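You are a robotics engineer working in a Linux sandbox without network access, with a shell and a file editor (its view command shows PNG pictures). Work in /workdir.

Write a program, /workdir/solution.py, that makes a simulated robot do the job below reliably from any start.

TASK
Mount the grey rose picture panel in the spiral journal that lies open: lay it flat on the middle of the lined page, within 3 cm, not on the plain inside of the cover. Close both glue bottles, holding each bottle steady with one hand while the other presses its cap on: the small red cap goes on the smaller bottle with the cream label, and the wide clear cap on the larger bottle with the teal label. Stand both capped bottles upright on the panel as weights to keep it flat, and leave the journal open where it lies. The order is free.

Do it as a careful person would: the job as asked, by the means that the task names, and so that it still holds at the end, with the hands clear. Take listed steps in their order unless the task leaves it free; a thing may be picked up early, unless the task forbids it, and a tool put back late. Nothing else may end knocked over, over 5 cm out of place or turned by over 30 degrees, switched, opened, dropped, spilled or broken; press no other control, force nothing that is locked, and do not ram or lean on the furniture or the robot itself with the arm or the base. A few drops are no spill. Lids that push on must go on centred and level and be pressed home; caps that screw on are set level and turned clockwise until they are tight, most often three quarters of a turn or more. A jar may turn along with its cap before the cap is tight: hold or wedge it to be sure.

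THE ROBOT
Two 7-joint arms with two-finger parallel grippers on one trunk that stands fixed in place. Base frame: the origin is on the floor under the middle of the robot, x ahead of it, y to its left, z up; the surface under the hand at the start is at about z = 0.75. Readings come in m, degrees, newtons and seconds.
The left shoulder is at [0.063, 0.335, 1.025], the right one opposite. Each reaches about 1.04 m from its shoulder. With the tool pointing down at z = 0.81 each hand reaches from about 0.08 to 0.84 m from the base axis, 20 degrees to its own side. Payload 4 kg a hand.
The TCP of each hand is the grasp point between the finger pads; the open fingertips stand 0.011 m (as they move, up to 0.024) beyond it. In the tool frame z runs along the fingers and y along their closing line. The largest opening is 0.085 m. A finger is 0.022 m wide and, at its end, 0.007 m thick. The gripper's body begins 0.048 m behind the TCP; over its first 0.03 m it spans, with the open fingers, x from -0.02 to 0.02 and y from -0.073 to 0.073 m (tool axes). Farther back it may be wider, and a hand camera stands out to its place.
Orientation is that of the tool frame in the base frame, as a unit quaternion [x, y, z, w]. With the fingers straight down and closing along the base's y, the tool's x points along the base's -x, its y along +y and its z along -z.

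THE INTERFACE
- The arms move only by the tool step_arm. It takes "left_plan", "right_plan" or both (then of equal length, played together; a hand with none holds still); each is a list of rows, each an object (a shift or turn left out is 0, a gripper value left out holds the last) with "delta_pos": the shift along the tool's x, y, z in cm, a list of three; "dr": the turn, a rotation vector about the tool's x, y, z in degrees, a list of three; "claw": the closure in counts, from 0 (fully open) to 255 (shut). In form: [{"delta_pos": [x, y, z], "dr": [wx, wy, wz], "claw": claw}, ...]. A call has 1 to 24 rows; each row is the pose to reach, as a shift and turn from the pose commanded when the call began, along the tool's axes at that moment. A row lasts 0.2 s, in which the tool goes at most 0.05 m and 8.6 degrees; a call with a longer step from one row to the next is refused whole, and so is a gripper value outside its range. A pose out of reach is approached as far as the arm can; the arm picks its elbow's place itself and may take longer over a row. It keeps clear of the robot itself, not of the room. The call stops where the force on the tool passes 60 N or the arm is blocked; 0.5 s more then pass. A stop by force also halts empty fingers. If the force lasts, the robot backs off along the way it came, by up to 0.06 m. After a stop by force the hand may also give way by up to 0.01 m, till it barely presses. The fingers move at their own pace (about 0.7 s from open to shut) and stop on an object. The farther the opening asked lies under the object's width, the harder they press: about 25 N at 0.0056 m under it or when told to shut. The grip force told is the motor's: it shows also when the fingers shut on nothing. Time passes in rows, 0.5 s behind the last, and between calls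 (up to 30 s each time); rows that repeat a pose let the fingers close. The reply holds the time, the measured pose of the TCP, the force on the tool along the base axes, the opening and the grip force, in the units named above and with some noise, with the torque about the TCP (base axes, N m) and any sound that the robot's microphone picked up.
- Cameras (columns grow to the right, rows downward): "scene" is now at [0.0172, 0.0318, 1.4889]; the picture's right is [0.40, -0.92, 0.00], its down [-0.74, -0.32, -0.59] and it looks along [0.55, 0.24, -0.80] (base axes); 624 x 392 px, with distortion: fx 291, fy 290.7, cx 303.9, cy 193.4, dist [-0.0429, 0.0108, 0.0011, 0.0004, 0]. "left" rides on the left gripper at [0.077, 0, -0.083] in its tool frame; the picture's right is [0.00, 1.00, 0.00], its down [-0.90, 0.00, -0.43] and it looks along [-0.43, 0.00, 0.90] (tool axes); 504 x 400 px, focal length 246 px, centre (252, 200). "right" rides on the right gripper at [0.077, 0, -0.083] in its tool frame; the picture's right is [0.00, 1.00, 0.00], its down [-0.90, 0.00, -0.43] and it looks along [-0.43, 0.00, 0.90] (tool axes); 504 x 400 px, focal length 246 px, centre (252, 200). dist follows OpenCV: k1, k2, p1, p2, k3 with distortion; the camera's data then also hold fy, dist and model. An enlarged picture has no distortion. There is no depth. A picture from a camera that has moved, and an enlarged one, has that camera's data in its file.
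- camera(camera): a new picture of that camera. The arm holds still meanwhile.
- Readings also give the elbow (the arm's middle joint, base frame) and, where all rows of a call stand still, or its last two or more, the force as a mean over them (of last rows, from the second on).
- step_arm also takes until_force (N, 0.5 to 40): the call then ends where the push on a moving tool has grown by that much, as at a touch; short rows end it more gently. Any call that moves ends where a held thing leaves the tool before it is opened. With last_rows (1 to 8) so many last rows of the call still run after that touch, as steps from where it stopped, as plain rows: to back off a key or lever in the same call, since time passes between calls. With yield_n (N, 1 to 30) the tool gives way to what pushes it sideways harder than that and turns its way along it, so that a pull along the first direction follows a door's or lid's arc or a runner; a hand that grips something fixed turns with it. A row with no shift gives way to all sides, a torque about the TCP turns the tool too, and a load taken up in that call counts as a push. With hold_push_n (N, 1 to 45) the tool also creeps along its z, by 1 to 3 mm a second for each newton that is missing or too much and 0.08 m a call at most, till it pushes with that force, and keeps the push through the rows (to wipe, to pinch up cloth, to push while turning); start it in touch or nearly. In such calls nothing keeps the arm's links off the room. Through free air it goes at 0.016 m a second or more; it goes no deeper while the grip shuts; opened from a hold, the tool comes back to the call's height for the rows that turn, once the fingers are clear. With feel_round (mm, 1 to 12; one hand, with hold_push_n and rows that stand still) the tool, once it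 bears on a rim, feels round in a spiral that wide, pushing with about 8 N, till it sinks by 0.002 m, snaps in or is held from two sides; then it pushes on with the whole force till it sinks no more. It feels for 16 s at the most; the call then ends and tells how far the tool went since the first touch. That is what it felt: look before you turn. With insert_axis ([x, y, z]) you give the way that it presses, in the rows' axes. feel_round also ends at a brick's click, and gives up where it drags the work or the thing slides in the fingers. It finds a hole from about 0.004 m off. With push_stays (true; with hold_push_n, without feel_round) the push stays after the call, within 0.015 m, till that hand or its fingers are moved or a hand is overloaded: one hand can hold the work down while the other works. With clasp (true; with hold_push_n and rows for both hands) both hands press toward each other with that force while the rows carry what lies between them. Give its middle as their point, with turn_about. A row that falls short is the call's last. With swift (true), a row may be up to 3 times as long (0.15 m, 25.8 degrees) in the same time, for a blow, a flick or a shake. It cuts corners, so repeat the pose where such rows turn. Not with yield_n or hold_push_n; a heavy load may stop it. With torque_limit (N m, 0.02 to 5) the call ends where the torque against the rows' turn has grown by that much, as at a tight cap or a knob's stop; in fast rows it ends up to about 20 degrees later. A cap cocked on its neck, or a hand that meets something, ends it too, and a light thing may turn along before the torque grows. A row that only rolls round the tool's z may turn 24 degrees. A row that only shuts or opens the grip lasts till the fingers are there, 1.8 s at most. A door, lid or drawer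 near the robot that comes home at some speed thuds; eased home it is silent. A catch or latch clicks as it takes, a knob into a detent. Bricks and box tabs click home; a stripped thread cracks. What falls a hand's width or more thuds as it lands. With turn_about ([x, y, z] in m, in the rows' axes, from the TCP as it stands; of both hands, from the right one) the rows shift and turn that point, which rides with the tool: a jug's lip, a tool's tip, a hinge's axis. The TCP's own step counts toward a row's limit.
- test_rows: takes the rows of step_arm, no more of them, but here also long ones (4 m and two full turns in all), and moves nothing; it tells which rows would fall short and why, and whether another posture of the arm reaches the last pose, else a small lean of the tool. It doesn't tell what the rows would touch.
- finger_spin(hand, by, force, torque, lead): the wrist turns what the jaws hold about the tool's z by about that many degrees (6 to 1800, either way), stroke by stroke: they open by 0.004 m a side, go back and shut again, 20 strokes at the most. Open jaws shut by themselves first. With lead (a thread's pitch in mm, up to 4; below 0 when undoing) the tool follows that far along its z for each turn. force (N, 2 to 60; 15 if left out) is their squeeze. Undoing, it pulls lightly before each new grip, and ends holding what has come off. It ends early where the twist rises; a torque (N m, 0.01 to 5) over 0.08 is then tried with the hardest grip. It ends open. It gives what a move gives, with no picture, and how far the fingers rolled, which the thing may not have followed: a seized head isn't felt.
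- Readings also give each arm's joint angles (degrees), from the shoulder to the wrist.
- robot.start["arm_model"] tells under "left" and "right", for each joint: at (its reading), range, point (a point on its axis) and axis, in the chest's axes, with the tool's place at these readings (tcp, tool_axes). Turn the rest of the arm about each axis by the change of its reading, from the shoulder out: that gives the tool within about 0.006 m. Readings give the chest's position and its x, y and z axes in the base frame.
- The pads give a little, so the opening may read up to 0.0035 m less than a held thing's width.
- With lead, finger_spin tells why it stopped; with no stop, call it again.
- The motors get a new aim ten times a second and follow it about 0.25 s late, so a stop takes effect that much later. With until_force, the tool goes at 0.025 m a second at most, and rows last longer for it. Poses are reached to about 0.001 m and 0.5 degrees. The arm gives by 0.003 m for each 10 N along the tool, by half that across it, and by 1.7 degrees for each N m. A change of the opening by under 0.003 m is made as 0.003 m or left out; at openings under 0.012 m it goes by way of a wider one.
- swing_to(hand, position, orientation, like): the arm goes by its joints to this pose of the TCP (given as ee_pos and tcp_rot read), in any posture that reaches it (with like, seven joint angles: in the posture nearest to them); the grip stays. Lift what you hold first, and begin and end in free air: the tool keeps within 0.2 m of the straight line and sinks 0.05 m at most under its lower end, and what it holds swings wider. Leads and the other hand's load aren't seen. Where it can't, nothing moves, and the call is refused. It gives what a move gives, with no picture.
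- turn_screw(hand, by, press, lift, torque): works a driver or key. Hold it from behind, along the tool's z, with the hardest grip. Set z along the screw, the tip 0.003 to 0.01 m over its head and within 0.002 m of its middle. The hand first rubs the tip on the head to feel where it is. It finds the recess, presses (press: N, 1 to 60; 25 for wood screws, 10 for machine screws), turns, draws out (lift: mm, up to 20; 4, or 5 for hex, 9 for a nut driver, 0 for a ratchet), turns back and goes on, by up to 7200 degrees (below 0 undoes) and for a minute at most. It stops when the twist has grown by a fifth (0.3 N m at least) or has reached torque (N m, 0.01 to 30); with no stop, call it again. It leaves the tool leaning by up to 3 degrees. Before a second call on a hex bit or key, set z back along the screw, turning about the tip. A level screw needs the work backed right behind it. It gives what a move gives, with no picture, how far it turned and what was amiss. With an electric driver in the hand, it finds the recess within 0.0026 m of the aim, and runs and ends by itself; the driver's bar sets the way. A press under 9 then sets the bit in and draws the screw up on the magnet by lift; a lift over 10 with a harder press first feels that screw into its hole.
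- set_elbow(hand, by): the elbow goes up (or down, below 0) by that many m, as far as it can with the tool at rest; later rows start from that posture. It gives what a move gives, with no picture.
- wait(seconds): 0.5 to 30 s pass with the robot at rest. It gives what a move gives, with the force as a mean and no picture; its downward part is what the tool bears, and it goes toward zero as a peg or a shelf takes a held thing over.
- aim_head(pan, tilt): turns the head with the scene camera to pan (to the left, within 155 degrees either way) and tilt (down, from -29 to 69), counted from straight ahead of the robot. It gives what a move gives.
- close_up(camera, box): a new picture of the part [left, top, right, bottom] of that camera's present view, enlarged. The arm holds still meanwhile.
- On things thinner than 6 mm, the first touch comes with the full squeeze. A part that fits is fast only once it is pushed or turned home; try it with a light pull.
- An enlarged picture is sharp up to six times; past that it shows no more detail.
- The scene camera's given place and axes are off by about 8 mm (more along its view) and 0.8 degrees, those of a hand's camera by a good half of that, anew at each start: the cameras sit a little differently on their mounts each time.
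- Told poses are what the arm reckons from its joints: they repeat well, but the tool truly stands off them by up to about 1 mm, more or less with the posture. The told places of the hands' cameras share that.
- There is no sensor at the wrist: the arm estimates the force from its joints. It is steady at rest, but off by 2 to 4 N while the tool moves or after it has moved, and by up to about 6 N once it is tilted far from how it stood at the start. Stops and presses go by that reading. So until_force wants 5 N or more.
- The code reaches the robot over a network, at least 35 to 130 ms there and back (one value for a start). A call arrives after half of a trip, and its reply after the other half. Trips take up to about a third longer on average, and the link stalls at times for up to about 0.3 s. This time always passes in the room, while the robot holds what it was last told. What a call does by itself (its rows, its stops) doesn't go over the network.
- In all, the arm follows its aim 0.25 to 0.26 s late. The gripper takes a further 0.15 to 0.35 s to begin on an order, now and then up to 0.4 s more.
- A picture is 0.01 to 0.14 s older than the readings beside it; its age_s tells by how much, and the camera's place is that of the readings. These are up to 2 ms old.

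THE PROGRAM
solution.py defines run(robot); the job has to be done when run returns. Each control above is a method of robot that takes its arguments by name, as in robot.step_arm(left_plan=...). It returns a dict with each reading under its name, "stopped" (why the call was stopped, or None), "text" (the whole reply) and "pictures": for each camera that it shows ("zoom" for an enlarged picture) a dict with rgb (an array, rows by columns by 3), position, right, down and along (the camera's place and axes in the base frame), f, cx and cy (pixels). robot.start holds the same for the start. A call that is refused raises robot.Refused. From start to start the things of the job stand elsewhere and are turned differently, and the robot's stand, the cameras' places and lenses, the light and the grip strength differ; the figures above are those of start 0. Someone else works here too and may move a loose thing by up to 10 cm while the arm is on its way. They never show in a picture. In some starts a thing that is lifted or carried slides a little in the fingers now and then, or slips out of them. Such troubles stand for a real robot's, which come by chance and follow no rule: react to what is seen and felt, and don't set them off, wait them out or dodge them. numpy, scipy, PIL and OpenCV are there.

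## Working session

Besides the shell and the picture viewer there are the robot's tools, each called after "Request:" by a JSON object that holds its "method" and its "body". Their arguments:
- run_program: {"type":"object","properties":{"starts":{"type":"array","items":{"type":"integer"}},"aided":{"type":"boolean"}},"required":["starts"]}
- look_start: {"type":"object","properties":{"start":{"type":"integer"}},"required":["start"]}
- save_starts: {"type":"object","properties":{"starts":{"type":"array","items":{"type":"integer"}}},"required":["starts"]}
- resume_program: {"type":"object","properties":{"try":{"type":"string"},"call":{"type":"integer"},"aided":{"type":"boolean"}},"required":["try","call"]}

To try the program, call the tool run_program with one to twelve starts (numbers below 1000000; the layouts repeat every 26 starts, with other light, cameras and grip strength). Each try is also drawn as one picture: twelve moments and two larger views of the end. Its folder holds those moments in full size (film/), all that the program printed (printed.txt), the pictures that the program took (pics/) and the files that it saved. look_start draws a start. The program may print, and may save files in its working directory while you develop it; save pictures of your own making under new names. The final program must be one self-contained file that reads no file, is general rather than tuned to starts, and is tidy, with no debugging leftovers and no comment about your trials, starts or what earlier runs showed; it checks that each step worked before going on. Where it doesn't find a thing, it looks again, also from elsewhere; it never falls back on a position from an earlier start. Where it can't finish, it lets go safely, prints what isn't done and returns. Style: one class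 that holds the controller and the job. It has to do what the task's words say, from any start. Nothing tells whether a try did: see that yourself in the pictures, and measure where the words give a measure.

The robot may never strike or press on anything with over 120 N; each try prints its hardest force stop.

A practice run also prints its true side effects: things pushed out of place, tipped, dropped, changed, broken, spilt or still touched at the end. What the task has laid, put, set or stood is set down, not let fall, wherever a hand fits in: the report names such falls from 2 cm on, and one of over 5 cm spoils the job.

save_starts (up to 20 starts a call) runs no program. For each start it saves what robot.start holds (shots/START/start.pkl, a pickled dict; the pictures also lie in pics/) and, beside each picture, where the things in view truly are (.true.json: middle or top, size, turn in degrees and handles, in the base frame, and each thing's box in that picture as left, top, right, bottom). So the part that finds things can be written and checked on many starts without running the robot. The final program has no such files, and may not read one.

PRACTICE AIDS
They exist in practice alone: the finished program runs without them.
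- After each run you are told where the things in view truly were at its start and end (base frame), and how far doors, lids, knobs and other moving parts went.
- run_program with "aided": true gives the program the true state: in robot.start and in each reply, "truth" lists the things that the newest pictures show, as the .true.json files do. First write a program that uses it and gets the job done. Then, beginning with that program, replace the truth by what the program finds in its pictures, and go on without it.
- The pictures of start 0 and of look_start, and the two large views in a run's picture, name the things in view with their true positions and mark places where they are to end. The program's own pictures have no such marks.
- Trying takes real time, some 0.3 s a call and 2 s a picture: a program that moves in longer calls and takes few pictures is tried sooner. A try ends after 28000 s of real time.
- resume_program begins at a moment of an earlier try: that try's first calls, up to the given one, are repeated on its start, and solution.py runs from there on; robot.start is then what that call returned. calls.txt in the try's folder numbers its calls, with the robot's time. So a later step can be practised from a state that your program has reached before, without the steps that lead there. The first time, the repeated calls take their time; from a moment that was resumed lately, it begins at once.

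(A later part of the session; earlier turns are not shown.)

```bash
cd /workdir; ls; wc -l src/*; cat src/a_head.py; cat src/d_job.py
```

```text
dev
pics
runs
shots
solution.py
src
src_018
start0
v
   73 src/a_head.py
  313 src/b_geo.py
  445 src/c_see.py
  569 src/d_job.py
 1400 total
"""Lays the rose panel on the journal's lined page, caps both glue bottles and stands them on it."""
from contextlib import contextmanager
from itertools import product

import cv2
import numpy as np
from scipy.optimize import least_squares
from scipy.spatial.distance import cdist
from scipy.spatial.transform import Rotation

UP = np.array([0.0, 0.0, 1.0])
TABLE = 0.75
PAGE = TABLE + 0.016
CLUTTER = TABLE + 0.014           # flat odds and ends on the desk stay below this
CRUISE = TABLE + 0.18             # all but the lamp stays below this
PAGE_HALF = (0.0985, 0.0735)      # along the spiral, and toward it
PANEL_HALF = (0.070, 0.053)

# Round things as (height over the foot or mouth, radius) in mm.
PROFILES = {
    'tacky bottle': [(0, 20), (2, 21.2), (87.5, 21.2), (97.5, 18.3), (103.5, 12), (117.6, 12),
                     (117.7, 3.8), (131, 1.7)],
    'paper bottle': [(0, 16), (2, 17.2), (69, 17.2), (76, 14.5), (81, 9.8), (91.6, 9.8),
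                     (91.7, 3.7), (113, 1.2)],
    'clear cap': [(0, 15.3), (16.5, 14.7), (16.6, 8.1), (33.5, 6.9)],
    'red cap': [(0, 6.8), (7, 6.35), (17.5, 4.3), (23.5, 4.45), (28, 3.5)],
}
CAP_OF = {'tacky bottle': 'clear cap', 'paper bottle': 'red cap'}
GRIP_WIDTH = {'panel': 0.0011, 'tacky bottle': 0.041, 'paper bottle': 0.033, 'clear cap': 0.0135, 'red cap': 0.0123}
OPENING = {'panel': 0.028, 'tacky bottle': 0.070, 'paper bottle': 0.062, 'clear cap': 0.035, 'red cap': 0.026}
HOLD_HEIGHT = {'tacky bottle': 0.060, 'paper bottle': 0.054}
SEAT_HEIGHT = {'tacky bottle': 0.103, 'paper bottle': 0.0916}   # of the cap's mouth, pressed home
# A capped bottle's coloured part: the colour, its least tone, and its bottom, top and radius.
MARK = {'tacky bottle': ('teal', 0.07, 0.011, 0.064, 0.021), 'paper bottle': ('redness', 100, 0.092, 0.119, 0.005)}
ON_PANEL = {'tacky bottle': (0.032, 0.019, 0.0), 'paper bottle': (-0.032, -0.019, 0.0)}

# The hand camera's nominal place and axes (right, down, along) in the tool frame.
CAMERA_AT = np.array([0.0769, 0.0, -0.0834])
CAMERA_AXES = np.array([[0, 1, 0], [-0.9026, 0, -0.4304], [-0.4304, 0, 0.9026]]).T
SIDE = {'left': 1, 'right': -1}
SHOULDER = {hand: np.array([0.061, 0.335 * side, 1.025]) for hand, side in SIDE.items()}
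UPPER_ARM, FOREARM, WRIST = 0.4208, 0.3143, 0.3095
POSTURES = {'down': [0, 30, 0, 90, 0, 60, 0], 'level': [0, 35, 0, 115, 0, -50, 0]}   # by how the fingers point

# Poses to look at the desk from, as the left hand's x, y and z and the fingers' lean.
HOME = (0.46, 0.40, 1.08, 0)
SWEEPS = [[(0.38, 0.22, 1.09, 0), (0.48, 0.22, 1.09, 18), (0.60, 0.22, 1.09, 32)],
          [(0.62, 0.14, 1.04, 22), (0.46, 0.15, 1.02, 10), (0.55, 0.34, 1.05, 18)]]
ROUNDS = 16   # of looking and acting; a job without troubles takes four


class Trouble(Exception):
    """A step did not go as it should."""


class JournalJob:
    """Controller and job. A pose is a pair (position, rotation matrix) in the base frame."""

    def __init__(self, robot):
        self.robot = robot
        self.state = robot.start
        self.mount = {}       # hand -> its camera's true pose in the tool frame
        self.lens = {}        # hand -> its camera's focal length, centre and size
        self.things = {}      # name -> pose, for things that stand or lie free
        self.held = {}        # hand -> (name, pose in the tool frame)
        self.taken = {}       # hand -> its pose when its load last stood on something
        self.capped = set()
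        self.snapped = False  # whether a snap was heard since a cap was last lined up
        self.page = None      # pose of the lined page, y toward the spiral
        self.desk = None      # x of its front edge, y of its right edge
        self.bare = None      # for each cell of the desk, how far the nearest thing is
        self.lamp = None


    def find(self, name, views, near=None, least=0.25):
        if name == 'panel':
            return self.find_panel(views, self.page[0], PAGE) or self.find_panel(views, near)
        if name in CAP_OF:
            on_journal = name in self.capped and self.find_on_journal(views, name)
            return on_journal or self.find_bottle(views, name, near, least)
        return self.find_clear_cap(views, near) if name == 'clear cap' else self.find_red_cap(views, near)

    def find_room(self, views):
        """Finds the desk's edges and the lamp."""
        middle = np.array([0.5, -0.1, TABLE])
        front, right = (self.find_edge(views, middle, -way, length) for way, length in zip(np.eye(3), (0.5, 0.34)))
        self.lamp = self.find_lamp(views)
        if front and right:
            self.desk = middle[:2] - [front, right - 0.003]

    def follow_page(self, views):
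        """Finds the lined page anew; a panel that lies on it has gone along with it."""
        page = self.find_page(views)
        if page and self.panel_laid():
            self.things['panel'] = self.chain(page, self.chain(self.inverse(self.page), self.things['panel']))
        self.page = page or self.page

    def survey(self):
        """Looks over the desk with both hands' cameras, also from elsewhere, until all things are found."""
        for hand in SIDE:
            self.go_home(hand)
        views, found = [], {}
        wanted = [*CAP_OF] + [cap for name, cap in CAP_OF.items() if name not in self.capped]
        for sweep, least in zip(SWEEPS, (0.42, 0.25)):
            for place in sweep:
                self.move_hands({hand: self.lookout(hand, place) for hand in SIDE})
                views += [self.look(hand) for hand in SIDE]
            self.checkpoint('survey', views)
            if self.desk is None:
                self.find_room(views)
            self.follow_page(views)
            if self.desk is None or self.page is None:
                continue
            for name in wanted:
                found[name] = found.get(name) or self.find(name, views, None, least)
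            covered = self.panel_laid() and any(found[name] and found[name][0][2] > PAGE for name in CAP_OF)
            found['panel'] = self.things['panel'] if covered else found.get('panel') or self.find('panel', views)
            if all(found.values()):
                break
        if found.get('red cap'):
            closer = self.look('left', found['red cap'][0], 0.1)
            found['red cap'] = self.find_red_cap([closer], found['red cap'][0]) or found['red cap']
        self.move_hands({hand: self.lookout(hand, HOME) for hand in SIDE})
        if not found:
            raise Trouble('the journal or the edges of the desk were not found')
        self.things = {name: pose for name, pose in found.items() if pose}
        self.map_desk(views)
        self.note('survey', self.page[0], *[v for name, pose in self.things.items() for v in (name, pose[0])])

    def look_again(self, hand, name):
        """Finds a thing anew from where a hand is, and tells how far it is from where it was."""
        was = self.things[name]
        pose = None
        if name != 'panel':
            top = self.profile(name)[0][-1]
            view = self.look(hand, was[0] + top / 2 * was[1][:, 2], top + 0.03)
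            self.checkpoint('again', [view])
            spread = [0.005, 0.005, 0, 0, 0, 0 if was[1][2, 2] > 0.9 else 0.2]
            pose, share = self.fit_round([view], name, was, spread, (0.006, 0.003, 0.0015))
            self.note('again', name, 1000 * (pose[0] - was[0]), share)
            pose = pose if share > 0.45 else None
        pose = pose or self.find(name, [self.look(hand)], was[0])
        if pose is None:
            raise Trouble(f'the {name} is not where it was')
        self.things[name] = pose
        return np.linalg.norm(pose[0] - was[0])

    # ------------------------------------------------------------------ taking and setting down

    def best_grasp(self, hand, name, grasps, but=()):
        """Of (pose, cost) pairs, the one in reach with the best mix of room and cost, and its room."""
        obstacles, best = self.obstacles(hand, (name, *but)), (-np.inf, None, -np.inf)
        for grasp, cost in sorted(grasps, key=lambda pair: pair[1]):
            if 0.03 - cost < best[0]:
                break
            poses = [self.backed(grasp, by) for by in (0, 0.03, 0.06, 0.1)]
            if self.in_reach(hand, poses[0]) and self.in_reach(hand, poses[-1]):
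                room = self.apart(self.swept(hand, poses, OPENING[name]), obstacles).min()
                best = max(best, (min(room, 0.03) - cost, grasp, room), key=lambda entry: entry[0])
        return best[1:]

    def holding(self, name, foot, bearing):
        """The pose in which the right hand holds an upright bottle by its body."""
        turn = self.tool(bearing, 70)
        return foot + HOLD_HEIGHT[name] * UP - 0.003 * turn[:, 2], turn

    def bottle_grasp(self, name, bearings=range(-40, 135, 5)):
        grasps = [(self.holding(name, self.things[name][0], bearing), 0.0002 * abs(bearing - 60)) for bearing in bearings]
        return self.best_grasp('right', name, grasps)

    def lying_grasp(self, cap, turn):
        """The fingertips just over the desk on both sides of a lying cap, and how deep it would sit between them."""
        mouth, axis = self.things[cap][0], self.things[cap][1][:, 2]
        radius, grip = self.profile(cap)[1][0], mouth + 0.008 * axis
        middle = grip + 0.007 * np.sign(axis @ turn[:, 0]) * turn[:, 0]
        lowest = middle[2] - 0.011 * abs(turn[2, 0]) - (radius + 0.009) * abs(turn[2, 1])
        depth = (lowest - mouth[2] + radius) / -turn[2, 2]
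        return (middle + (depth - self.fingertip(2 * radius)) * turn[:, 2] + 0.004 * UP, turn), depth

    def cap_grasp(self, cap, but=()):
        """A grasp from above that leaves the cap's mouth free: a standing cap by its top, a lying one across."""
        mouth, axis = self.things[cap][0], self.things[cap][1][:, 2]
        grasps = []
        if axis[2] > 0.9:
            above = mouth + (self.fingertip(0) + self.profile(cap)[0][-1] - 0.016) * UP
            grasps = [((above, self.tool(bearing)), 0.0001 * abs(bearing - 45)) for bearing in range(-120, 150, 15)]
        elif -160 < self.bearing(axis) < 30:
            for roll in range(-12, 13, 2):
                turn = self.tool(self.bearing(axis), 2 + np.degrees(np.arcsin(axis[2])))
                grasp, depth = self.lying_grasp(cap, self.turned(self.unit(axis * [1, 1, 0]), roll) @ turn)
                grasps += [(grasp, -depth)] if depth > 0.004 else []
        return self.best_grasp('left', cap, grasps, but)

    def shifting_grasp(self, cap, but=()):
        """Any grasp on a lying cap, with the hand leaning and askew as far as reach and room demand."""
        axis, grasps = self.things[cap][1][:, 2], []
        for facing, skew, lean, roll in product((1, -1), range(-20, 21, 10), range(-20, 51, 10), range(-20, 21, 4)):
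            bearing = self.bearing(facing * axis) + skew
            turn = self.turned(self.turned(UP, bearing)[:, 0], roll) @ self.tool(bearing, lean)
            grasp, depth = self.lying_grasp(cap, turn)
            if depth > 0.0015 and abs(bearing) < 130:
                grasps.append((grasp, 0.0002 * abs(skew) - 4 * min(depth, 0.006)))
        return self.best_grasp('left', cap, grasps, but)

    def reach_for(self, hand, name, choose):
        """Brings the open fingers round a thing, looking again on the way in case it has been moved."""
        self.set_gap(hand, OPENING[name])
        for _ in range(3):
            grasp, room = choose(name)
            if room < 0.003:
                raise Trouble(f'no room or reach to take the {name}')
            self.travel(hand, self.backed(grasp, 0.1))
            for back in (0.04, 0.0):
                was = self.things[name]
                if self.look_again(hand, name) > 0.012:
                    break
                if self.things[name][1][2, 2] > 0.9:
                    grasp = (grasp[0] + self.things[name][0] - was[0], grasp[1])
                else:
                    grasp = self.chain(self.things[name], self.chain(self.inverse(was), grasp))
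                self.move(hand, self.backed(grasp, back), 0.015)
            else:
                return
            self.move(hand, self.backed(grasp, 0.1))
        raise Trouble(f'the {name} keeps changing its place')

    def grip(self, hand, name):
        self.set_gap(hand, 0)
        self.held[hand] = (name, self.chain(self.inverse(self.pose(hand)), self.things.pop(name)))
        self.taken[hand] = self.pose(hand)
        self.note('grip', name, self.gap(hand) * 1000, 1000 * self.held[hand][1][0])
        if self.lost(hand):
            raise Trouble(f'the {name} is not in the fingers')

    def in_hand(self, hand):
        return self.chain(self.pose(hand), self.held[hand][1])

    def release(self, hand):
        """Opens the fingers, gently at first, and draws them back."""
        name = self.held[hand][0]
        self.things[name] = self.in_hand(hand)
        del self.held[hand]
        self.set_gap(hand, self.gap(hand) + 0.012)
        self.move(hand, self.backed(self.pose(hand), 0.07), 0.015)

    def take_bottle(self, name):
        grasp, room = self.bottle_grasp(name)
        if grasp and room < 0.008:
            self.make_room(self.swept('right', [grasp, self.backed(grasp, 0.1)]), name)
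        self.grip_bottle(name)

    def grip_bottle(self, name):
        if self.pose('right')[1][2, 2] < -0.5:
            self.swing('right', (np.array([0.62, -0.1, 1.03]), self.tool(45, 70)), 'level')
        self.reach_for('right', name, self.bottle_grasp)
        self.grip('right', name)

    def carry_bottle(self, foot, bearing):
        """Carries the held bottle just high enough to clear things even if it slides, and sets it down upright."""
        name = self.held['right'][0]
        level = self.in_hand('right')[0][2]
        lift = max(foot[2], level, TABLE + 0.008) + 0.031
        self.move('right', self.raised(self.pose('right'), lift - level), 0.01)
        self.travel('right', self.raised(self.holding(name, foot, bearing), lift - foot[2]), low=True)
        self.touch('right', lift - foot[2], 7)
        self.note('down', name, 1000 * (self.in_hand('right')[0] - foot))
        self.release('right')
        self.things[name] = (foot, np.eye(3))

    def free_spots(self, name, ideal):
        """Bare places on the desk for a bottle, the nearest to an ideal one first."""
        spots = self.area(0.004, TABLE)[::4, ::4][self.bare[::4, ::4] > 0.034]
        others = [pose[0] for other, pose in self.things.items() if other != name]
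        spots = spots[cdist(spots, others).min(1) > 0.09] if others else spots
        return spots[np.argsort(np.linalg.norm(spots[:, :2] - ideal, axis=1))]

    def can_hold(self, name, foot, bearing, room):
        """Whether the right hand has the reach and the room to set a bottle down and draw back."""
< truncated lines 294-372 >
...e edge')

    def laying_pose(self, in_hand, half):
        """The tool's pose when the panel slopes down to the page with its far side in place."""
        slope = self.page[1] @ self.turned([1, 0, 0], -35)
        far = self.page[0] + half * self.page[1][:, 1] + 0.0025 * UP
        return self.chain((far - half * slope[:, 1], slope), self.inverse(in_hand))

    def lay_panel(self):
        hand, toward = 'right', self.page[1][:, 1]
        laying = (self.page[0] - 0.085 * toward + 0.03 * UP, self.tool(self.bearing(toward), 55, 90))
        beside = [(laying[0] - 0.02 * self.page[1][:, 0] * side, laying[1]) for side in (-1, 1)]
        self.make_room(self.swept(hand, beside, 0.017))
        for _ in range(3):
            if 0.026 < self.overhang() and abs(self.bearing(self.panel_frame()[0][1][:, 0])) < 12:
                break
            self.push_panel()
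            self.note('overhang', self.overhang())
        else:
            raise Trouble('the panel did not come to overhang the edge')
        self.checkpoint('pushed')
        grasp, (frame, half) = self.panel_grasp(), self.panel_frame()
        self.things['panel'] = frame
        self.go_home(hand)
        self.set_gap(hand, OPENING['panel'])
        steep = self.turned(grasp[1][:, 0] * np.sign(np.cross(grasp[1][:, 0], grasp[1][:, 2])[2]), -45) @ grasp[1]
        self.travel(hand, (self.backed(grasp, 0.08)[0] + 0.11 * UP, steep))
        self.move(hand, self.backed(grasp, 0.05))
        self.move(hand, grasp, 0.015)
        self.grip(hand, 'panel')
        laying = self.laying_pose(self.held[hand][1], half)
        self.move(hand, self.raised(grasp, 0.03), 0.01)
        self.move(hand, (grasp[0] + (laying[0][2] + 0.028 - grasp[0][2]) * UP, laying[1]), 0.015)
        self.travel(hand, self.raised(laying, 0.028), low=True)
        self.move(hand, laying, 0.006)
        del self.held[hand]
        self.set_gap(hand, 0.0168)
        under = laying[1][:, 1] * -np.sign(laying[1][2, 1])
        tip = self.page[0] - (half - 0.013) * toward + 0.004 * UP
        resting = self.backed((tip - 0.016 * under, laying[1]), self.fingertip(0))
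        self.move(hand, resting, 0.006)
        self.move(hand, (resting[0] - 0.03 * toward, resting[1]), 0.004)
        self.move(hand, self.raised(self.pose(hand), 0.05), 0.02)

    def drag_panel(self, shift):
        """Draws the panel along with two fingertips on top of it, where it lies on or against the journal."""
        hand = 'left'
        self.set_gap(hand, 0.048)
        for _ in range(3):
            spot = self.things['panel'][0] + 0.02 * self.unit(shift)
            above = np.r_[spot[:2], PAGE + self.fingertip(0.048) + 0.012], self.tool(self.bearing(self.page[1][:, 1]))
            self.travel(hand, self.raised(above, 0.15))
            if self.look_again(hand, 'panel') < 0.015:
                break
        self.travel(hand, above)
        self.touch(hand, PAGE + 0.012 - spot[2], 5)
        self.call('step_arm', left_plan=[{}] * 3, hold_push_n=6)
        self.move(hand, (self.pose(hand)[0] + shift, above[1]), 0.006, hold_push_n=6)
        self.move(hand, self.raised(self.pose(hand), 0.04), 0.02)

    def place_panel(self):
        if self.off_journal(self.things['panel'][0]) < 0:
            return self.drag_panel(self.panel_off_page() * [1, 1, 0])
        if self.off_journal(self.swept('right', self.push_poses()[:1], 0.066)[0, :, :3]).min() < 0.0:
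            return self.drag_panel(np.array([0, -0.07, 0]))
        return self.lay_panel()

    # ------------------------------------------------------------------ the bottles

    def capping_pose(self, in_hand, mouth, bearing):
        """The left hand's pose with the cap upright, its camera facing the hand that holds the bottle."""
        turn = self.along(UP, in_hand[1][:, 2])
        facing = bearing if turn[2, 2] < -0.7 else bearing - 180
        turn = self.turned(UP, facing - self.bearing(turn @ [1, 0, 1])) @ turn
        return mouth - turn @ in_hand[0], turn

    def capping_place(self, name, fetch):
        """A bare spot where both hands have room to cap the held bottle, and the holding hand's bearing."""
        cap = CAP_OF[name]
        load = (cap, self.chain(self.inverse(fetch), self.things[cap]))
        fetching = self.swept('left', [fetch, self.backed(fetch, 0.1)], OPENING[cap])
        others = self.obstacles('left', (name, cap))[len(self.swept('right', [fetch])[0]):]
        standing = self.things[cap][1][2, 2] > 0.9
        ideal = self.page[0][:2] + ([0.13, -0.27] if standing else [0.21, -0.22])
        for foot, bearing in product(self.free_spots(name, ideal), (55, 40, 70, 85) if standing else (70, 60, 80)):
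            poses = [self.capping_pose(load[1], foot + (SEAT_HEIGHT[name] + by) * UP, bearing) for by in (0, 0.05)]
            poses.append(self.backed(poses[0], 0.07))
            if not all(self.in_reach('left', pose) for pose in poses) or not self.can_hold(name, foot, bearing, 0.02):
                continue
            holder = self.swept('right', [self.holding(name, foot, bearing)])
            if min(self.apart(self.swept('left', poses, 0.03, load), others).min(), self.apart(holder, fetching)[0]) > 0.025:
                return foot, bearing
        raise Trouble(f'no place to cap the {name}')

    def take_cap(self, cap, choose):
        self.reach_for('left', cap, choose)
        if self.things[cap][1][2, 2] < 0.9:
            self.set_gap('left', 2 * self.profile(cap)[1][0] + 0.005)
            self.touch('left', 0.004, 5)
        self.grip('left', cap)
        self.move('left', self.raised(self.pose('left'), 0.018), 0.006)

    def room_for_cap(self, cap, choose, but=None):
        """Sets aside the bottles that stand in the way of a grasp on a cap, and returns that grasp."""
        grasp, room = choose(cap, (but,))
        if grasp is None:
            raise Trouble(f'the {cap} is out of reach')
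        if room < 0.008:
            self.make_room(self.swept('left', [grasp, self.backed(grasp, 0.1)], OPENING[cap]), but)
        return choose(cap, (but,))[0]

    def shift_cap(self, cap):
        """Moves a lying cap to a bare spot where the fingers can come straight down on it."""
        self.room_for_cap(cap, self.shifting_grasp)
        self.take_cap(cap, self.shifting_grasp)
        in_hand, radius = self.held['left'][1], self.profile(cap)[1][0]
        forward = self.pose('left')[1][:, 0] * np.sign(in_hand[1][0, 2])
        turn = self.turned(UP, np.clip(-self.bearing(self.turned(UP, 90) @ forward), -80, 80))
        turn = turn @ self.pose('left')[1]
        for spot in self.free_spots(cap, self.page[0][:2] + [0.27, -0.14]):
            goal = (spot + (radius + 0.02) * UP - turn @ in_hand[0], turn)
            room = self.apart(self.swept('left', [goal, self.backed(goal, 0.07)]), self.obstacles('left')).min()
            if room > 0.03 and self.in_reach('left', goal) and self.in_reach('left', (spot + 0.03 * UP, self.tool(0))):
                break
        else:
            raise Trouble(f'no place to lay the {cap}')
        self.travel('left', goal, low=True)
        self.touch('left', 0.02, 5)
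        self.release('left')
        axis = self.unit(turn @ [np.sign(in_hand[1][0, 2]), 0, 0] * [1, 1, 0]) + self.things[cap][1][:, 2] * UP
        self.things[cap] = (spot + radius * UP, self.along(self.unit(axis)))
        self.look_again('left', cap)

    def check_red_cap(self):
        """Makes sure that both ends of the held red cap still show where the fingers took it."""
        origin, turn = self.in_hand('left')
        view = self.look('left', origin + 0.014 * turn[:, 2], 0.07)
        view['rgb'] = view['whole']
        points, normals = self.outline('red cap', turn.T @ (view['eye'] - origin))
        inner, outer = (origin + (points + by * normals) @ turn.T for by in (-0.004, 0.004))
        contrast = self.contrast(view, inner, outer, 'redness')[np.argsort(normals[:, 2])]
        self.note('sight', np.median(contrast[:3]), np.median(contrast[-3:]))
        if not min(np.median(contrast[:3]), np.median(contrast[-3:])) > 0.35:
            raise Trouble('the red cap has shifted in the fingers')

    def press_cap(self, name, bearing):
        """Brings the cap over the held bottle's nozzle and presses it down until it snaps home."""
        def over(height, aside=0.0):
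            mouth = self.in_hand('right')[0] + height * UP + aside * self.turned(UP, bearing)[:, 1]
            return self.capping_pose(self.held['left'][1], mouth, bearing)

        seat, top = SEAT_HEIGHT[name], self.profile(name)[0][-1]
        self.travel('left', over(top + 0.02, 0.06), low=True)
        self.move('left', over(top + 0.02), 0.015)
        if name == 'paper bottle':
            self.check_red_cap()
        self.snapped = False
        self.move('left', over(top + 0.001), 0.008)
        self.checkpoint('aligned', [self.look(hand, self.in_hand('left')[0], 0.075) for hand in SIDE])
        self.touch('left', top - seat - 0.004, 5)
        self.note('touch', 1000 * (self.in_hand('left')[0] - self.in_hand('right')[0]))
        down = (self.pose('left')[1].T @ -UP).tolist()
        for push in (18, 28):
            if not self.snapped and not self.lost('left'):
                self.call('step_arm', left_plan=[{}] * 4, hold_push_n=push, feel_round=3, insert_axis=down)
                self.note('press', 1000 * (self.in_hand('left')[0] - self.in_hand('right')[0]), self.state['left_ft_force'])
        if not self.snapped:
            self.checkpoint('pressed', [self.look(hand, self.in_hand('left')[0], 0.075) for hand in SIDE])
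            raise Trouble(f'the cap did not snap onto the {name}')

    def close_bottle(self, name):
        """Caps a bottle on the bare desk; the right hand holds it throughout and afterwards."""
        cap = CAP_OF[name]
        for _ in range(3):
            if self.things[cap][1][2, 2] < 0.9 and self.cap_grasp(cap, CAP_OF)[0] is None:
                self.shift_cap(cap)
        self.go_home('left')
        self.checkpoint('shifted')
        fetch = self.room_for_cap(cap, self.cap_grasp, name)
        self.take_bottle(name)
        foot, bearing = self.capping_place(name, fetch)
        self.note('station', foot, bearing)
        self.carry_bottle(foot, bearing)
        self.reach_for('right', name, lambda _: self.bottle_grasp(name, (bearing, bearing + 5, bearing + 10)))
        self.grip('right', name)
        self.checkpoint('held')
        self.take_cap(cap, self.cap_grasp)
        self.press_cap(name, bearing)
        self.capped.add(name)
        self.release('left')
        del self.things[cap]
        self.go_home('left')
        self.checkpoint('capped')

    def stand_on_panel(self, name):
        if 'right' not in self.held:
            self.take_bottle(name)
        foot = self.things['panel'][0] + self.page[1] @ ON_PANEL[name]
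        for room, bearing in product((0.012, 0.004), (70, 80, 60, 90, 50, 100)):
            if self.can_hold(name, foot, bearing, room):
                break
        else:
            raise Trouble(f'no room for the {name} on the panel')
        self.carry_bottle(foot, bearing)

    # ------------------------------------------------------------------ the job

    def panel_laid(self):
        return 'panel' in self.things and np.linalg.norm(self.panel_off_page()) < 0.018

    def on_panel(self, name):
        if name not in self.things or 'panel' not in self.things:
            return False
        offset = self.chain(self.inverse(self.things['panel']), self.things[name])[0]
        return bool(np.all(np.abs(offset) < [PANEL_HALF[0] - 0.015, PANEL_HALF[1] - 0.015, 0.008]))

    def undone(self):
        """What is left to do, by the latest look."""
        return ([] if self.panel_laid() else ['lay the panel on the lined page']) + [
            task for name in CAP_OF for task, done in ((f'cap the {name}', name in self.capped),
                                                       (f'stand the {name} on the panel', self.on_panel(name)))
            if not done]

    def next_step(self):
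        """Does the first part of the job whose things were found."""
        if 'panel' in self.things and not self.panel_laid():
            return self.place_panel()
        for name, cap in CAP_OF.items():
            if name in self.things and cap in self.things:
                self.close_bottle(name)
                return self.stand_on_panel(name) if self.panel_laid() else self.release('right')
            if name in self.things and name in self.capped and self.panel_laid() and not self.on_panel(name):
                return self.stand_on_panel(name)
        raise Trouble('not all things were found')

    def put_back(self, hand):
        """Takes a hand's load back over the place where it last stood; a bottle that hangs loose stays where it is."""
        hanging = self.held[hand][0] in CAP_OF and self.lost(hand)
        if self.span(self.pose(hand), self.taken[hand])[0] > 0.006 and not hanging:
            self.move(hand, self.raised(self.pose(hand), 0.04), 0.01)
            self.travel(hand, self.raised(self.taken[hand], 0.04), low=True)

    def put_down(self, hand):
        height = self.pose(hand)[0][2] - self.taken[hand][0][2]
        if height > 0.003:
            self.move(hand, self.raised(self.pose(hand), -height), 0.004, until_force=8)

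    def let_go(self):
        """Frees both hands, setting down what they still hold."""
        for hand in [hand for hand in SIDE if hand in self.held]:
            for step in (self.put_back, self.put_down):
                if self.gap(hand) > 0.0005:
                    with self.attempt():
                        step(hand)
            with self.attempt():
                self.release(hand)

    def prepare(self):
        """Calibrates the hands' cameras and rolls the wrists to the middle of their range."""
        pictures = {hand: self.robot.start['pictures'][hand] for hand in SIDE}
        rolls = {hand: -side * self.state[hand + '_joint angles'][6] for hand, side in SIDE.items()}
        for hand in SIDE:
            self.calibrate(hand, pictures[hand])
        self.call('step_arm', **{hand + '_plan': [{'dr': [0, 0, rolls[hand] * row / 8]} for row in range(1, 9)]
                                 for hand in SIDE})
        for hand in SIDE:
            self.move(hand, self.lookout(hand, HOME))
            if hand not in self.mount and not self.calibrate(hand, self.call('camera', camera=hand)['pictures'][hand]):
                self.mount[hand] = (CAMERA_AT, CAMERA_AXES)

    def run(self):
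        self.prepare()
        for _ in range(ROUNDS):
            with self.attempt():
                self.survey()
                if not self.undone():
                    print('The job is done.')
                    return
                self.checkpoint('step')
                self.next_step()
            self.let_go()
        print('Not done:', '; '.join(self.undone()))


def run(robot):
    JournalJob(robot).run()
```

```bash
cd /workdir; cat src/b_geo.py
```

```text
    # ------------------------------------------------------------------ geometry

    @staticmethod
    def unit(vectors):
        return vectors / np.maximum(np.linalg.norm(vectors, axis=-1, keepdims=True), 1e-12)

    @staticmethod
    def turned(axis, degrees):
        return Rotation.from_rotvec(np.radians(degrees) * np.asarray(axis)).as_matrix()

    @staticmethod
    def bearing(vector):
        return np.degrees(np.arctan2(vector[1], vector[0]))

    @staticmethod
    def tool(bearing, lean=0.0, roll=0.0):
        """Fingers that lean from straight down toward a bearing; at roll 0 the camera is on that side."""
        return Rotation.from_euler('ZYZ', [bearing, 180 - lean, 180 + roll], degrees=True).as_matrix()

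    @staticmethod
    def along(axis, source=UP):
        """The least turn that takes one direction to another."""
        return Rotation.align_vectors([axis], [source])[0].as_matrix()

    @staticmethod
    def chain(outer, inner):
        return outer[0] + outer[1] @ inner[0], outer[1] @ inner[1]

    @staticmethod
    def inverse(pose):
        return -pose[1].T @ pose[0], pose[1].T

    @staticmethod
    def raised(pose, by):
        return pose[0] + by * UP, pose[1]

    @staticmethod
    def backed(pose, by):
        """A tool pose drawn back along the fingers."""
        return pose[0] - by * pose[1][:, 2], pose[1]

    @staticmethod
    def span(first, second):
        """The distance and the angle between two poses."""
        return np.linalg.norm(second[0] - first[0]), np.degrees(Rotation.from_matrix(first[1].T @ second[1]).magnitude())

    @staticmethod
    def line(first, second, count):
        """Evenly spaced poses that lead from one pose to another."""
        shares = np.arange(1, count + 1)[:, None] / count
        turns = Rotation.from_rotvec(shares * Rotation.from_matrix(first[1].T @ second[1]).as_rotvec())
        return list(zip(first[0] + shares * (second[0] - first[0]), first[1] @ turns.as_matrix()))

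    def count_steps(self, first, second, step):
        distance, angle = self.span(first, second)
        return int(max(distance / step, angle / min(8.0, 400 * step))) + 1

    def path(self, poses, step=0.015):
        """Closely spaced poses along straight lines through the given ones."""
        return [poses[0]] + [pose for a, b in zip(poses, poses[1:])
                             for pose in self.line(a, b, self.count_steps(a, b, step))]

    @staticmethod
    def fingertip(gap):
        """How far the fingertips stand beyond the TCP at an opening."""
        return np.interp(gap, [0, 0.025, 0.048, 0.066, 0.085], [0.0239, 0.0237, 0.0214, 0.0176, 0.011])

    def profile(self, name):
        """Heights and radii of a round thing, a bottle with its cap once that is on."""
        rings = np.array(PROFILES[name]) / 1000
        if name in self.capped:
            cap = np.array(PROFILES[CAP_OF[name]]) / 1000 + [SEAT_HEIGHT[name], 0]
            rings = np.vstack([rings[rings[:, 0] < cap[0, 0] - 1e-4], cap])
        return rings.T

    def off_journal(self, points):
        """How far points lie outside the open journal; below 0 over it."""
        local = (points - self.page[0]) @ self.page[1] - [0, PAGE_HALF[1], 0]
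        return np.max(np.abs(local[..., :2]) - [PAGE_HALF[0], 2 * PAGE_HALF[1]], -1)

    # ------------------------------------------------------------------ moving

    def call(self, control, **arguments):
        reply = getattr(self.robot, control)(**arguments)
        if 'left_ee_pos' in reply:
            self.state = reply
        self.snapped |= 'snap' in reply['text']
        return reply

    @contextmanager
    def attempt(self):
        """Runs steps that may fail; their trouble is told, and the job goes on after them."""
        try:
            yield
        except (Trouble, self.robot.Refused) as trouble:
            print('Trouble:', trouble)
            self.debug_trouble()

    def pose(self, hand):
        return np.array(self.state[hand + '_ee_pos']), Rotation.from_quat(self.state[hand + '_tcp_rot']).as_matrix()

    def gap(self, hand):
        return self.state[hand + '_finger_gap']

    def rows(self, hand, poses):
        origin, turn = self.pose(hand)
        return [{'delta_pos': (100 * turn.T @ (position - origin)).tolist(),
                 'dr': Rotation.from_matrix(turn.T @ rotation).as_rotvec(degrees=True).tolist()}
                for position, rotation in poses]

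    def move_hands(self, goals, step=0.04, **options):
        """Moves hands along straight lines. True if the touch that until_force asks for ended it."""
        secure = [hand for hand in self.held if not self.lost(hand)]
        for _ in range(12):
            count = max(self.count_steps(self.pose(hand), goal, step) for hand, goal in goals.items())
            lines = {hand: self.line(self.pose(hand), goal, count)[:20] for hand, goal in goals.items()}
            plans = {hand + '_plan': self.rows(hand, poses) for hand, poses in lines.items()}
            stopped = self.call('step_arm', **plans, **options)['stopped'] or ''
            for hand in filter(self.lost, secure):
                raise Trouble(f'the {self.held[hand][0]} slipped in the fingers')
            if 'until_force' in options and 'as was asked' in stopped:
                return True
            if 'left the tool' in stopped:
                continue
            if stopped:
                raise Trouble(stopped)
            for hand, poses in lines.items():
                distance, angle = self.span(self.pose(hand), poses[-1])
                if distance > 0.02 or angle > 6:
                    raise Trouble(f'the {hand} hand fell short')
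            if count <= 20:
                return False
        raise Trouble('a move did not come to its end')

    def move(self, hand, goal, step=0.04, **options):
        return self.move_hands({hand: goal}, step, **options)

    def touch(self, hand, expected, force=6):
        """Lowers a hand until it bears on something. An early stop is tried again, as the reading may jump."""
        level = self.pose(hand)[0][2] - expected
        goal = self.raised(self.pose(hand), -expected - 0.012)
        for more in (0, 3, 6):
            if not self.move(hand, goal, 0.004, until_force=force + more):
                raise Trouble(f'the {hand} hand met nothing below it')
            if self.pose(hand)[0][2] < level + 0.003:
                return

    def set_gap(self, hand, gap):
        claw = np.interp(gap, [0, 0.0168, 0.028, 0.035, 0.0484, 0.0656, 0.0853], [255, 205, 170, 150, 110, 60, 0])
        if abs(gap - self.gap(hand)) > 0.002 or gap == 0:
            self.call('step_arm', **{hand + '_plan': [{'claw': int(claw)}]})

    def lost(self, hand):
        """Whether the fingers have closed well under the width of what they held."""
        return self.gap(hand) < 0.65 * GRIP_WIDTH[self.held[hand][0]]

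    def lookout(self, hand, place):
        x, y, z, lean = place
        return np.array([x, SIDE[hand] * y, z]), self.tool(0, lean)

    def swing(self, hand, goal, posture):
        """Goes by the joints from high over the desk's near part to a pose, so that the wrist does not wind up."""
        origin, turn = self.lifted(hand, self.pose(hand), CRUISE + 0.06)
        self.travel(hand, (np.minimum(origin, [0.62, 1, 2]), turn))
        try:
            stopped = self.call('swing_to', hand=hand, position=goal[0].tolist(), like=POSTURES[posture],
                                orientation=Rotation.from_matrix(goal[1]).as_quat().tolist())['stopped']
        except self.robot.Refused:
            return self.travel(hand, goal)
        if stopped:
            raise Trouble(stopped)

    def raise_elbow(self, hand):
        if self.state[hand + '_elbow'][2] < SHOULDER[hand][2] + 0.08:
            self.call('set_elbow', hand=hand, by=0.12)
            self.note('elbow', self.state[hand + '_elbow'], self.state[hand + '_joint angles'])

    def wound(self, hand, posture):
        """How far the arm's joints are from a posture, at most."""
        return np.abs(np.subtract(self.state[hand + '_joint angles'], POSTURES[posture])).max()

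    def go_home(self, hand):
        home = self.lookout(hand, HOME)
        if self.state[hand + '_joint angles'][5] > 40:
            with self.attempt():
                self.travel(hand, home)
        if self.wound(hand, 'down') > 50 or self.span(self.pose(hand), home)[0] > 0.01:
            self.swing(hand, home, 'down')
        self.set_gap(hand, 0.0853)

    # ------------------------------------------------------------------ keeping clear

    def hand_balls(self, gap):
        """Balls (x, y, z, radius) in the tool frame that enclose a hand."""
        tip = self.fingertip(gap)
        balls = [(0.077, 0, -0.09, 0.024), (0.055, 0, -0.11, 0.02), (-0.05, 0, -0.095, 0.02)]
        balls += [(0, 0, -0.085 - 0.225 * share, 0.04 + 0.025 * share) for share in np.linspace(0, 1, 7)]
        for side in (-1, 1):
            balls += [(0, side * (gap / 2 + 0.005), tip - back, 0.013) for back in (0.012, 0.034)]
            balls += [(0, side * (gap / 4 + 0.033), -0.042, 0.022), (0, side * 0.046, -0.07, 0.022),
                      (0.055, side * 0.03, -0.165, 0.025)]
        return np.array(balls)

    def thing_balls(self, name):
        if name == 'panel':
            return np.array([(PANEL_HALF[0] * x, PANEL_HALF[1] * y, 0, 0.002)
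                             for x, y in product(np.linspace(-1, 1, 9), np.linspace(-1, 1, 7))])
        heights, radii = self.profile(name)
        return np.array([(0, 0, height, np.interp(height - 0.006, heights, radii) + 0.001)
                         for height in np.linspace(0.01, heights[-1] - 0.005, 10)])

    @staticmethod
    def placed(balls, poses):
        return np.array([np.c_[origin + balls[:, :3] @ turn.T, balls[:, 3]] for origin, turn in poses])

    def swept(self, hand, poses, gap=None, load=None):
        """The balls of a hand and its load at each of the poses."""
        balls = self.hand_balls(self.gap(hand) if gap is None else gap)
        load = load or self.held.get(hand)
        if load:
            balls = np.vstack([balls, self.placed(self.thing_balls(load[0]), [load[1]])[0]])
        return self.placed(balls, poses)

    def obstacles(self, hand, but=()):
        """The balls of all that a hand must keep off: the other hand, the lamp, bottles and caps."""
        balls = [self.swept(other, [self.pose(other)])[0] for other in SIDE if other != hand]
        balls += [self.placed(self.thing_balls(name), [pose])[0]
                  for name, pose in self.things.items() if name != 'panel' and name not in but]
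        if self.lamp is not None:
            lamp = [(0, 0, -0.085, 0.12), (0, 0, 0.32, 0.115)] + [(0, 0, z, 0.03) for z in np.arange(0, 0.3, 0.03)]
            balls.append(np.array(lamp) + [*self.lamp[:2], TABLE, 0])
        return np.vstack(balls)

    @staticmethod
    def apart(balls, others):
        """The least gap between balls and others, for each pose that the balls were placed at."""
        flat, others = balls.reshape(-1, 4), others.reshape(-1, 4)
        gaps = cdist(flat[:, :3], others[:, :3]) - others[:, 3]
        return (gaps.min(1) - flat[:, 3]).reshape(balls.shape[:-1]).min(-1)

    @staticmethod
    def wrist(hand, pose):
        """From the shoulder to the wrist."""
        return pose[0] - WRIST * pose[1][:, 2] - SHOULDER[hand]

    def in_reach(self, hand, pose):
        """Whether the arm can take a pose, its elbow up, without straining a joint or meeting the trunk."""
        wrist = self.wrist(hand, pose)
        length = np.linalg.norm(wrist)
        if not 0.29 < length < 0.722 or (wrist[0] < 0.15 and wrist[1] * SIDE[hand] < 0.1):
            return False
        way = wrist / length
        ahead = (UPPER_ARM ** 2 - FOREARM ** 2 + length ** 2) / (2 * length)
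        elbow = ahead * way + np.sqrt(UPPER_ARM ** 2 - ahead ** 2) * self.unit(UP - way[2] * way)
        return (wrist - elbow) @ pose[1][:, 2] / FOREARM > np.cos(np.radians(112))

    def lifted(self, hand, pose, level):
        """A pose raised until hand and load are over a level, and drawn in as far as the reach demands."""
        balls = self.swept(hand, [pose])[0]
        pose = self.raised(pose, max(0.0, level - np.min(balls[:, 2] - balls[:, 3])))
        wrist = self.wrist(hand, pose)
        excess = np.hypot(*wrist[:2]) - np.sqrt(max(0.718 ** 2 - wrist[2] ** 2, 0))
        return pose[0] - max(excess, 0) * self.unit(wrist * [1, 1, 0]), pose[1]

    def is_clear(self, hand, way, obstacles):
        """Whether a way keeps its distance; near its ends, as far as the ends themselves do."""
        poses = self.path(way)
        balls = self.swept(hand, poses)
        gaps = self.apart(balls, obstacles)
        points = np.array([pose[0] for pose in poses])
        wanted = np.minimum(*[gaps[end] + 0.12 * np.linalg.norm(points - points[end], axis=1) for end in (0, -1)])
        own = balls[:, :len(self.hand_balls(0))]
        beside = 0 if self.desk is None else np.maximum(self.desk[1] - own[..., 1], 0)
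        floor = np.min(np.hypot(beside, np.maximum(own[..., 2] - CLUTTER, 0)) - own[..., 3], 1)
        stretch = [np.linalg.norm(self.wrist(hand, pose)) for pose in poses]
        return (np.all(gaps > np.minimum(wanted, 0.022) - 0.004) and floor.min() > min(floor[0], floor[-1], 0.02) - 0.004
                and 0.244 < min(stretch) and max(stretch) < 0.727)

    def ways(self, hand, goal, low):
        """Ways to a pose, the best first: a load stays low where it can, an empty hand goes over the top."""
        start = self.pose(hand)
        if low or np.hypot(*(goal[0] - start[0])[:2]) < 0.04:
            yield [start, goal]
        if low:
            middle = self.line(start, goal, 2)[0]
            centres = [middle, self.line(start, goal, 4)[0], start, goal]
            for radius, centre, twist in product((0, 0.05, 0.1, 0.16), centres, (0, 25, -25, 45)):
                for angle in range(0, 360 if radius else 1, 45):
                    aside = radius * self.turned(UP, angle)[:, 0]
                    yield [start, (centre[0] + aside, self.turned(UP, twist) @ centre[1]), goal]
        for level, (out, into) in product(CRUISE + np.array([0, 0.05, 0.1]), product((0, 0.06), repeat=2)):
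            first, last = self.backed(start, out), self.backed(goal, into)
            yield [start, first, self.lifted(hand, first, level), self.lifted(hand, last, level), last, goal]

    def travel(self, hand, goal, low=False):
        """Takes a hand and its load to a pose by a way that is clear and in reach."""
        obstacles, tested = self.obstacles(hand), 0
        step = 0.02 if hand in self.held else 0.04
        for way in self.ways(hand, goal, low):
            way = way[:1] + [b for a, b in zip(way, way[1:]) if self.count_steps(a, b, 0.003) > 1]
            if len(way) == 1:
                return
            if tested < 12 and self.is_clear(hand, way, obstacles):
                tested += 1
                verdict = self.call('test_rows', **{hand + '_plan': self.rows(hand, way[1:])})['text']
                self.note('way', hand, len(way), *([verdict[:200]] if 'fall short' in verdict else []))
                if 'fall short' not in verdict:
                    for pose in way[1:]:
                        self.move(hand, pose, step)
                        self.raise_elbow(hand)
                    return
        raise Trouble(f'no clear way for the {hand} hand')
```

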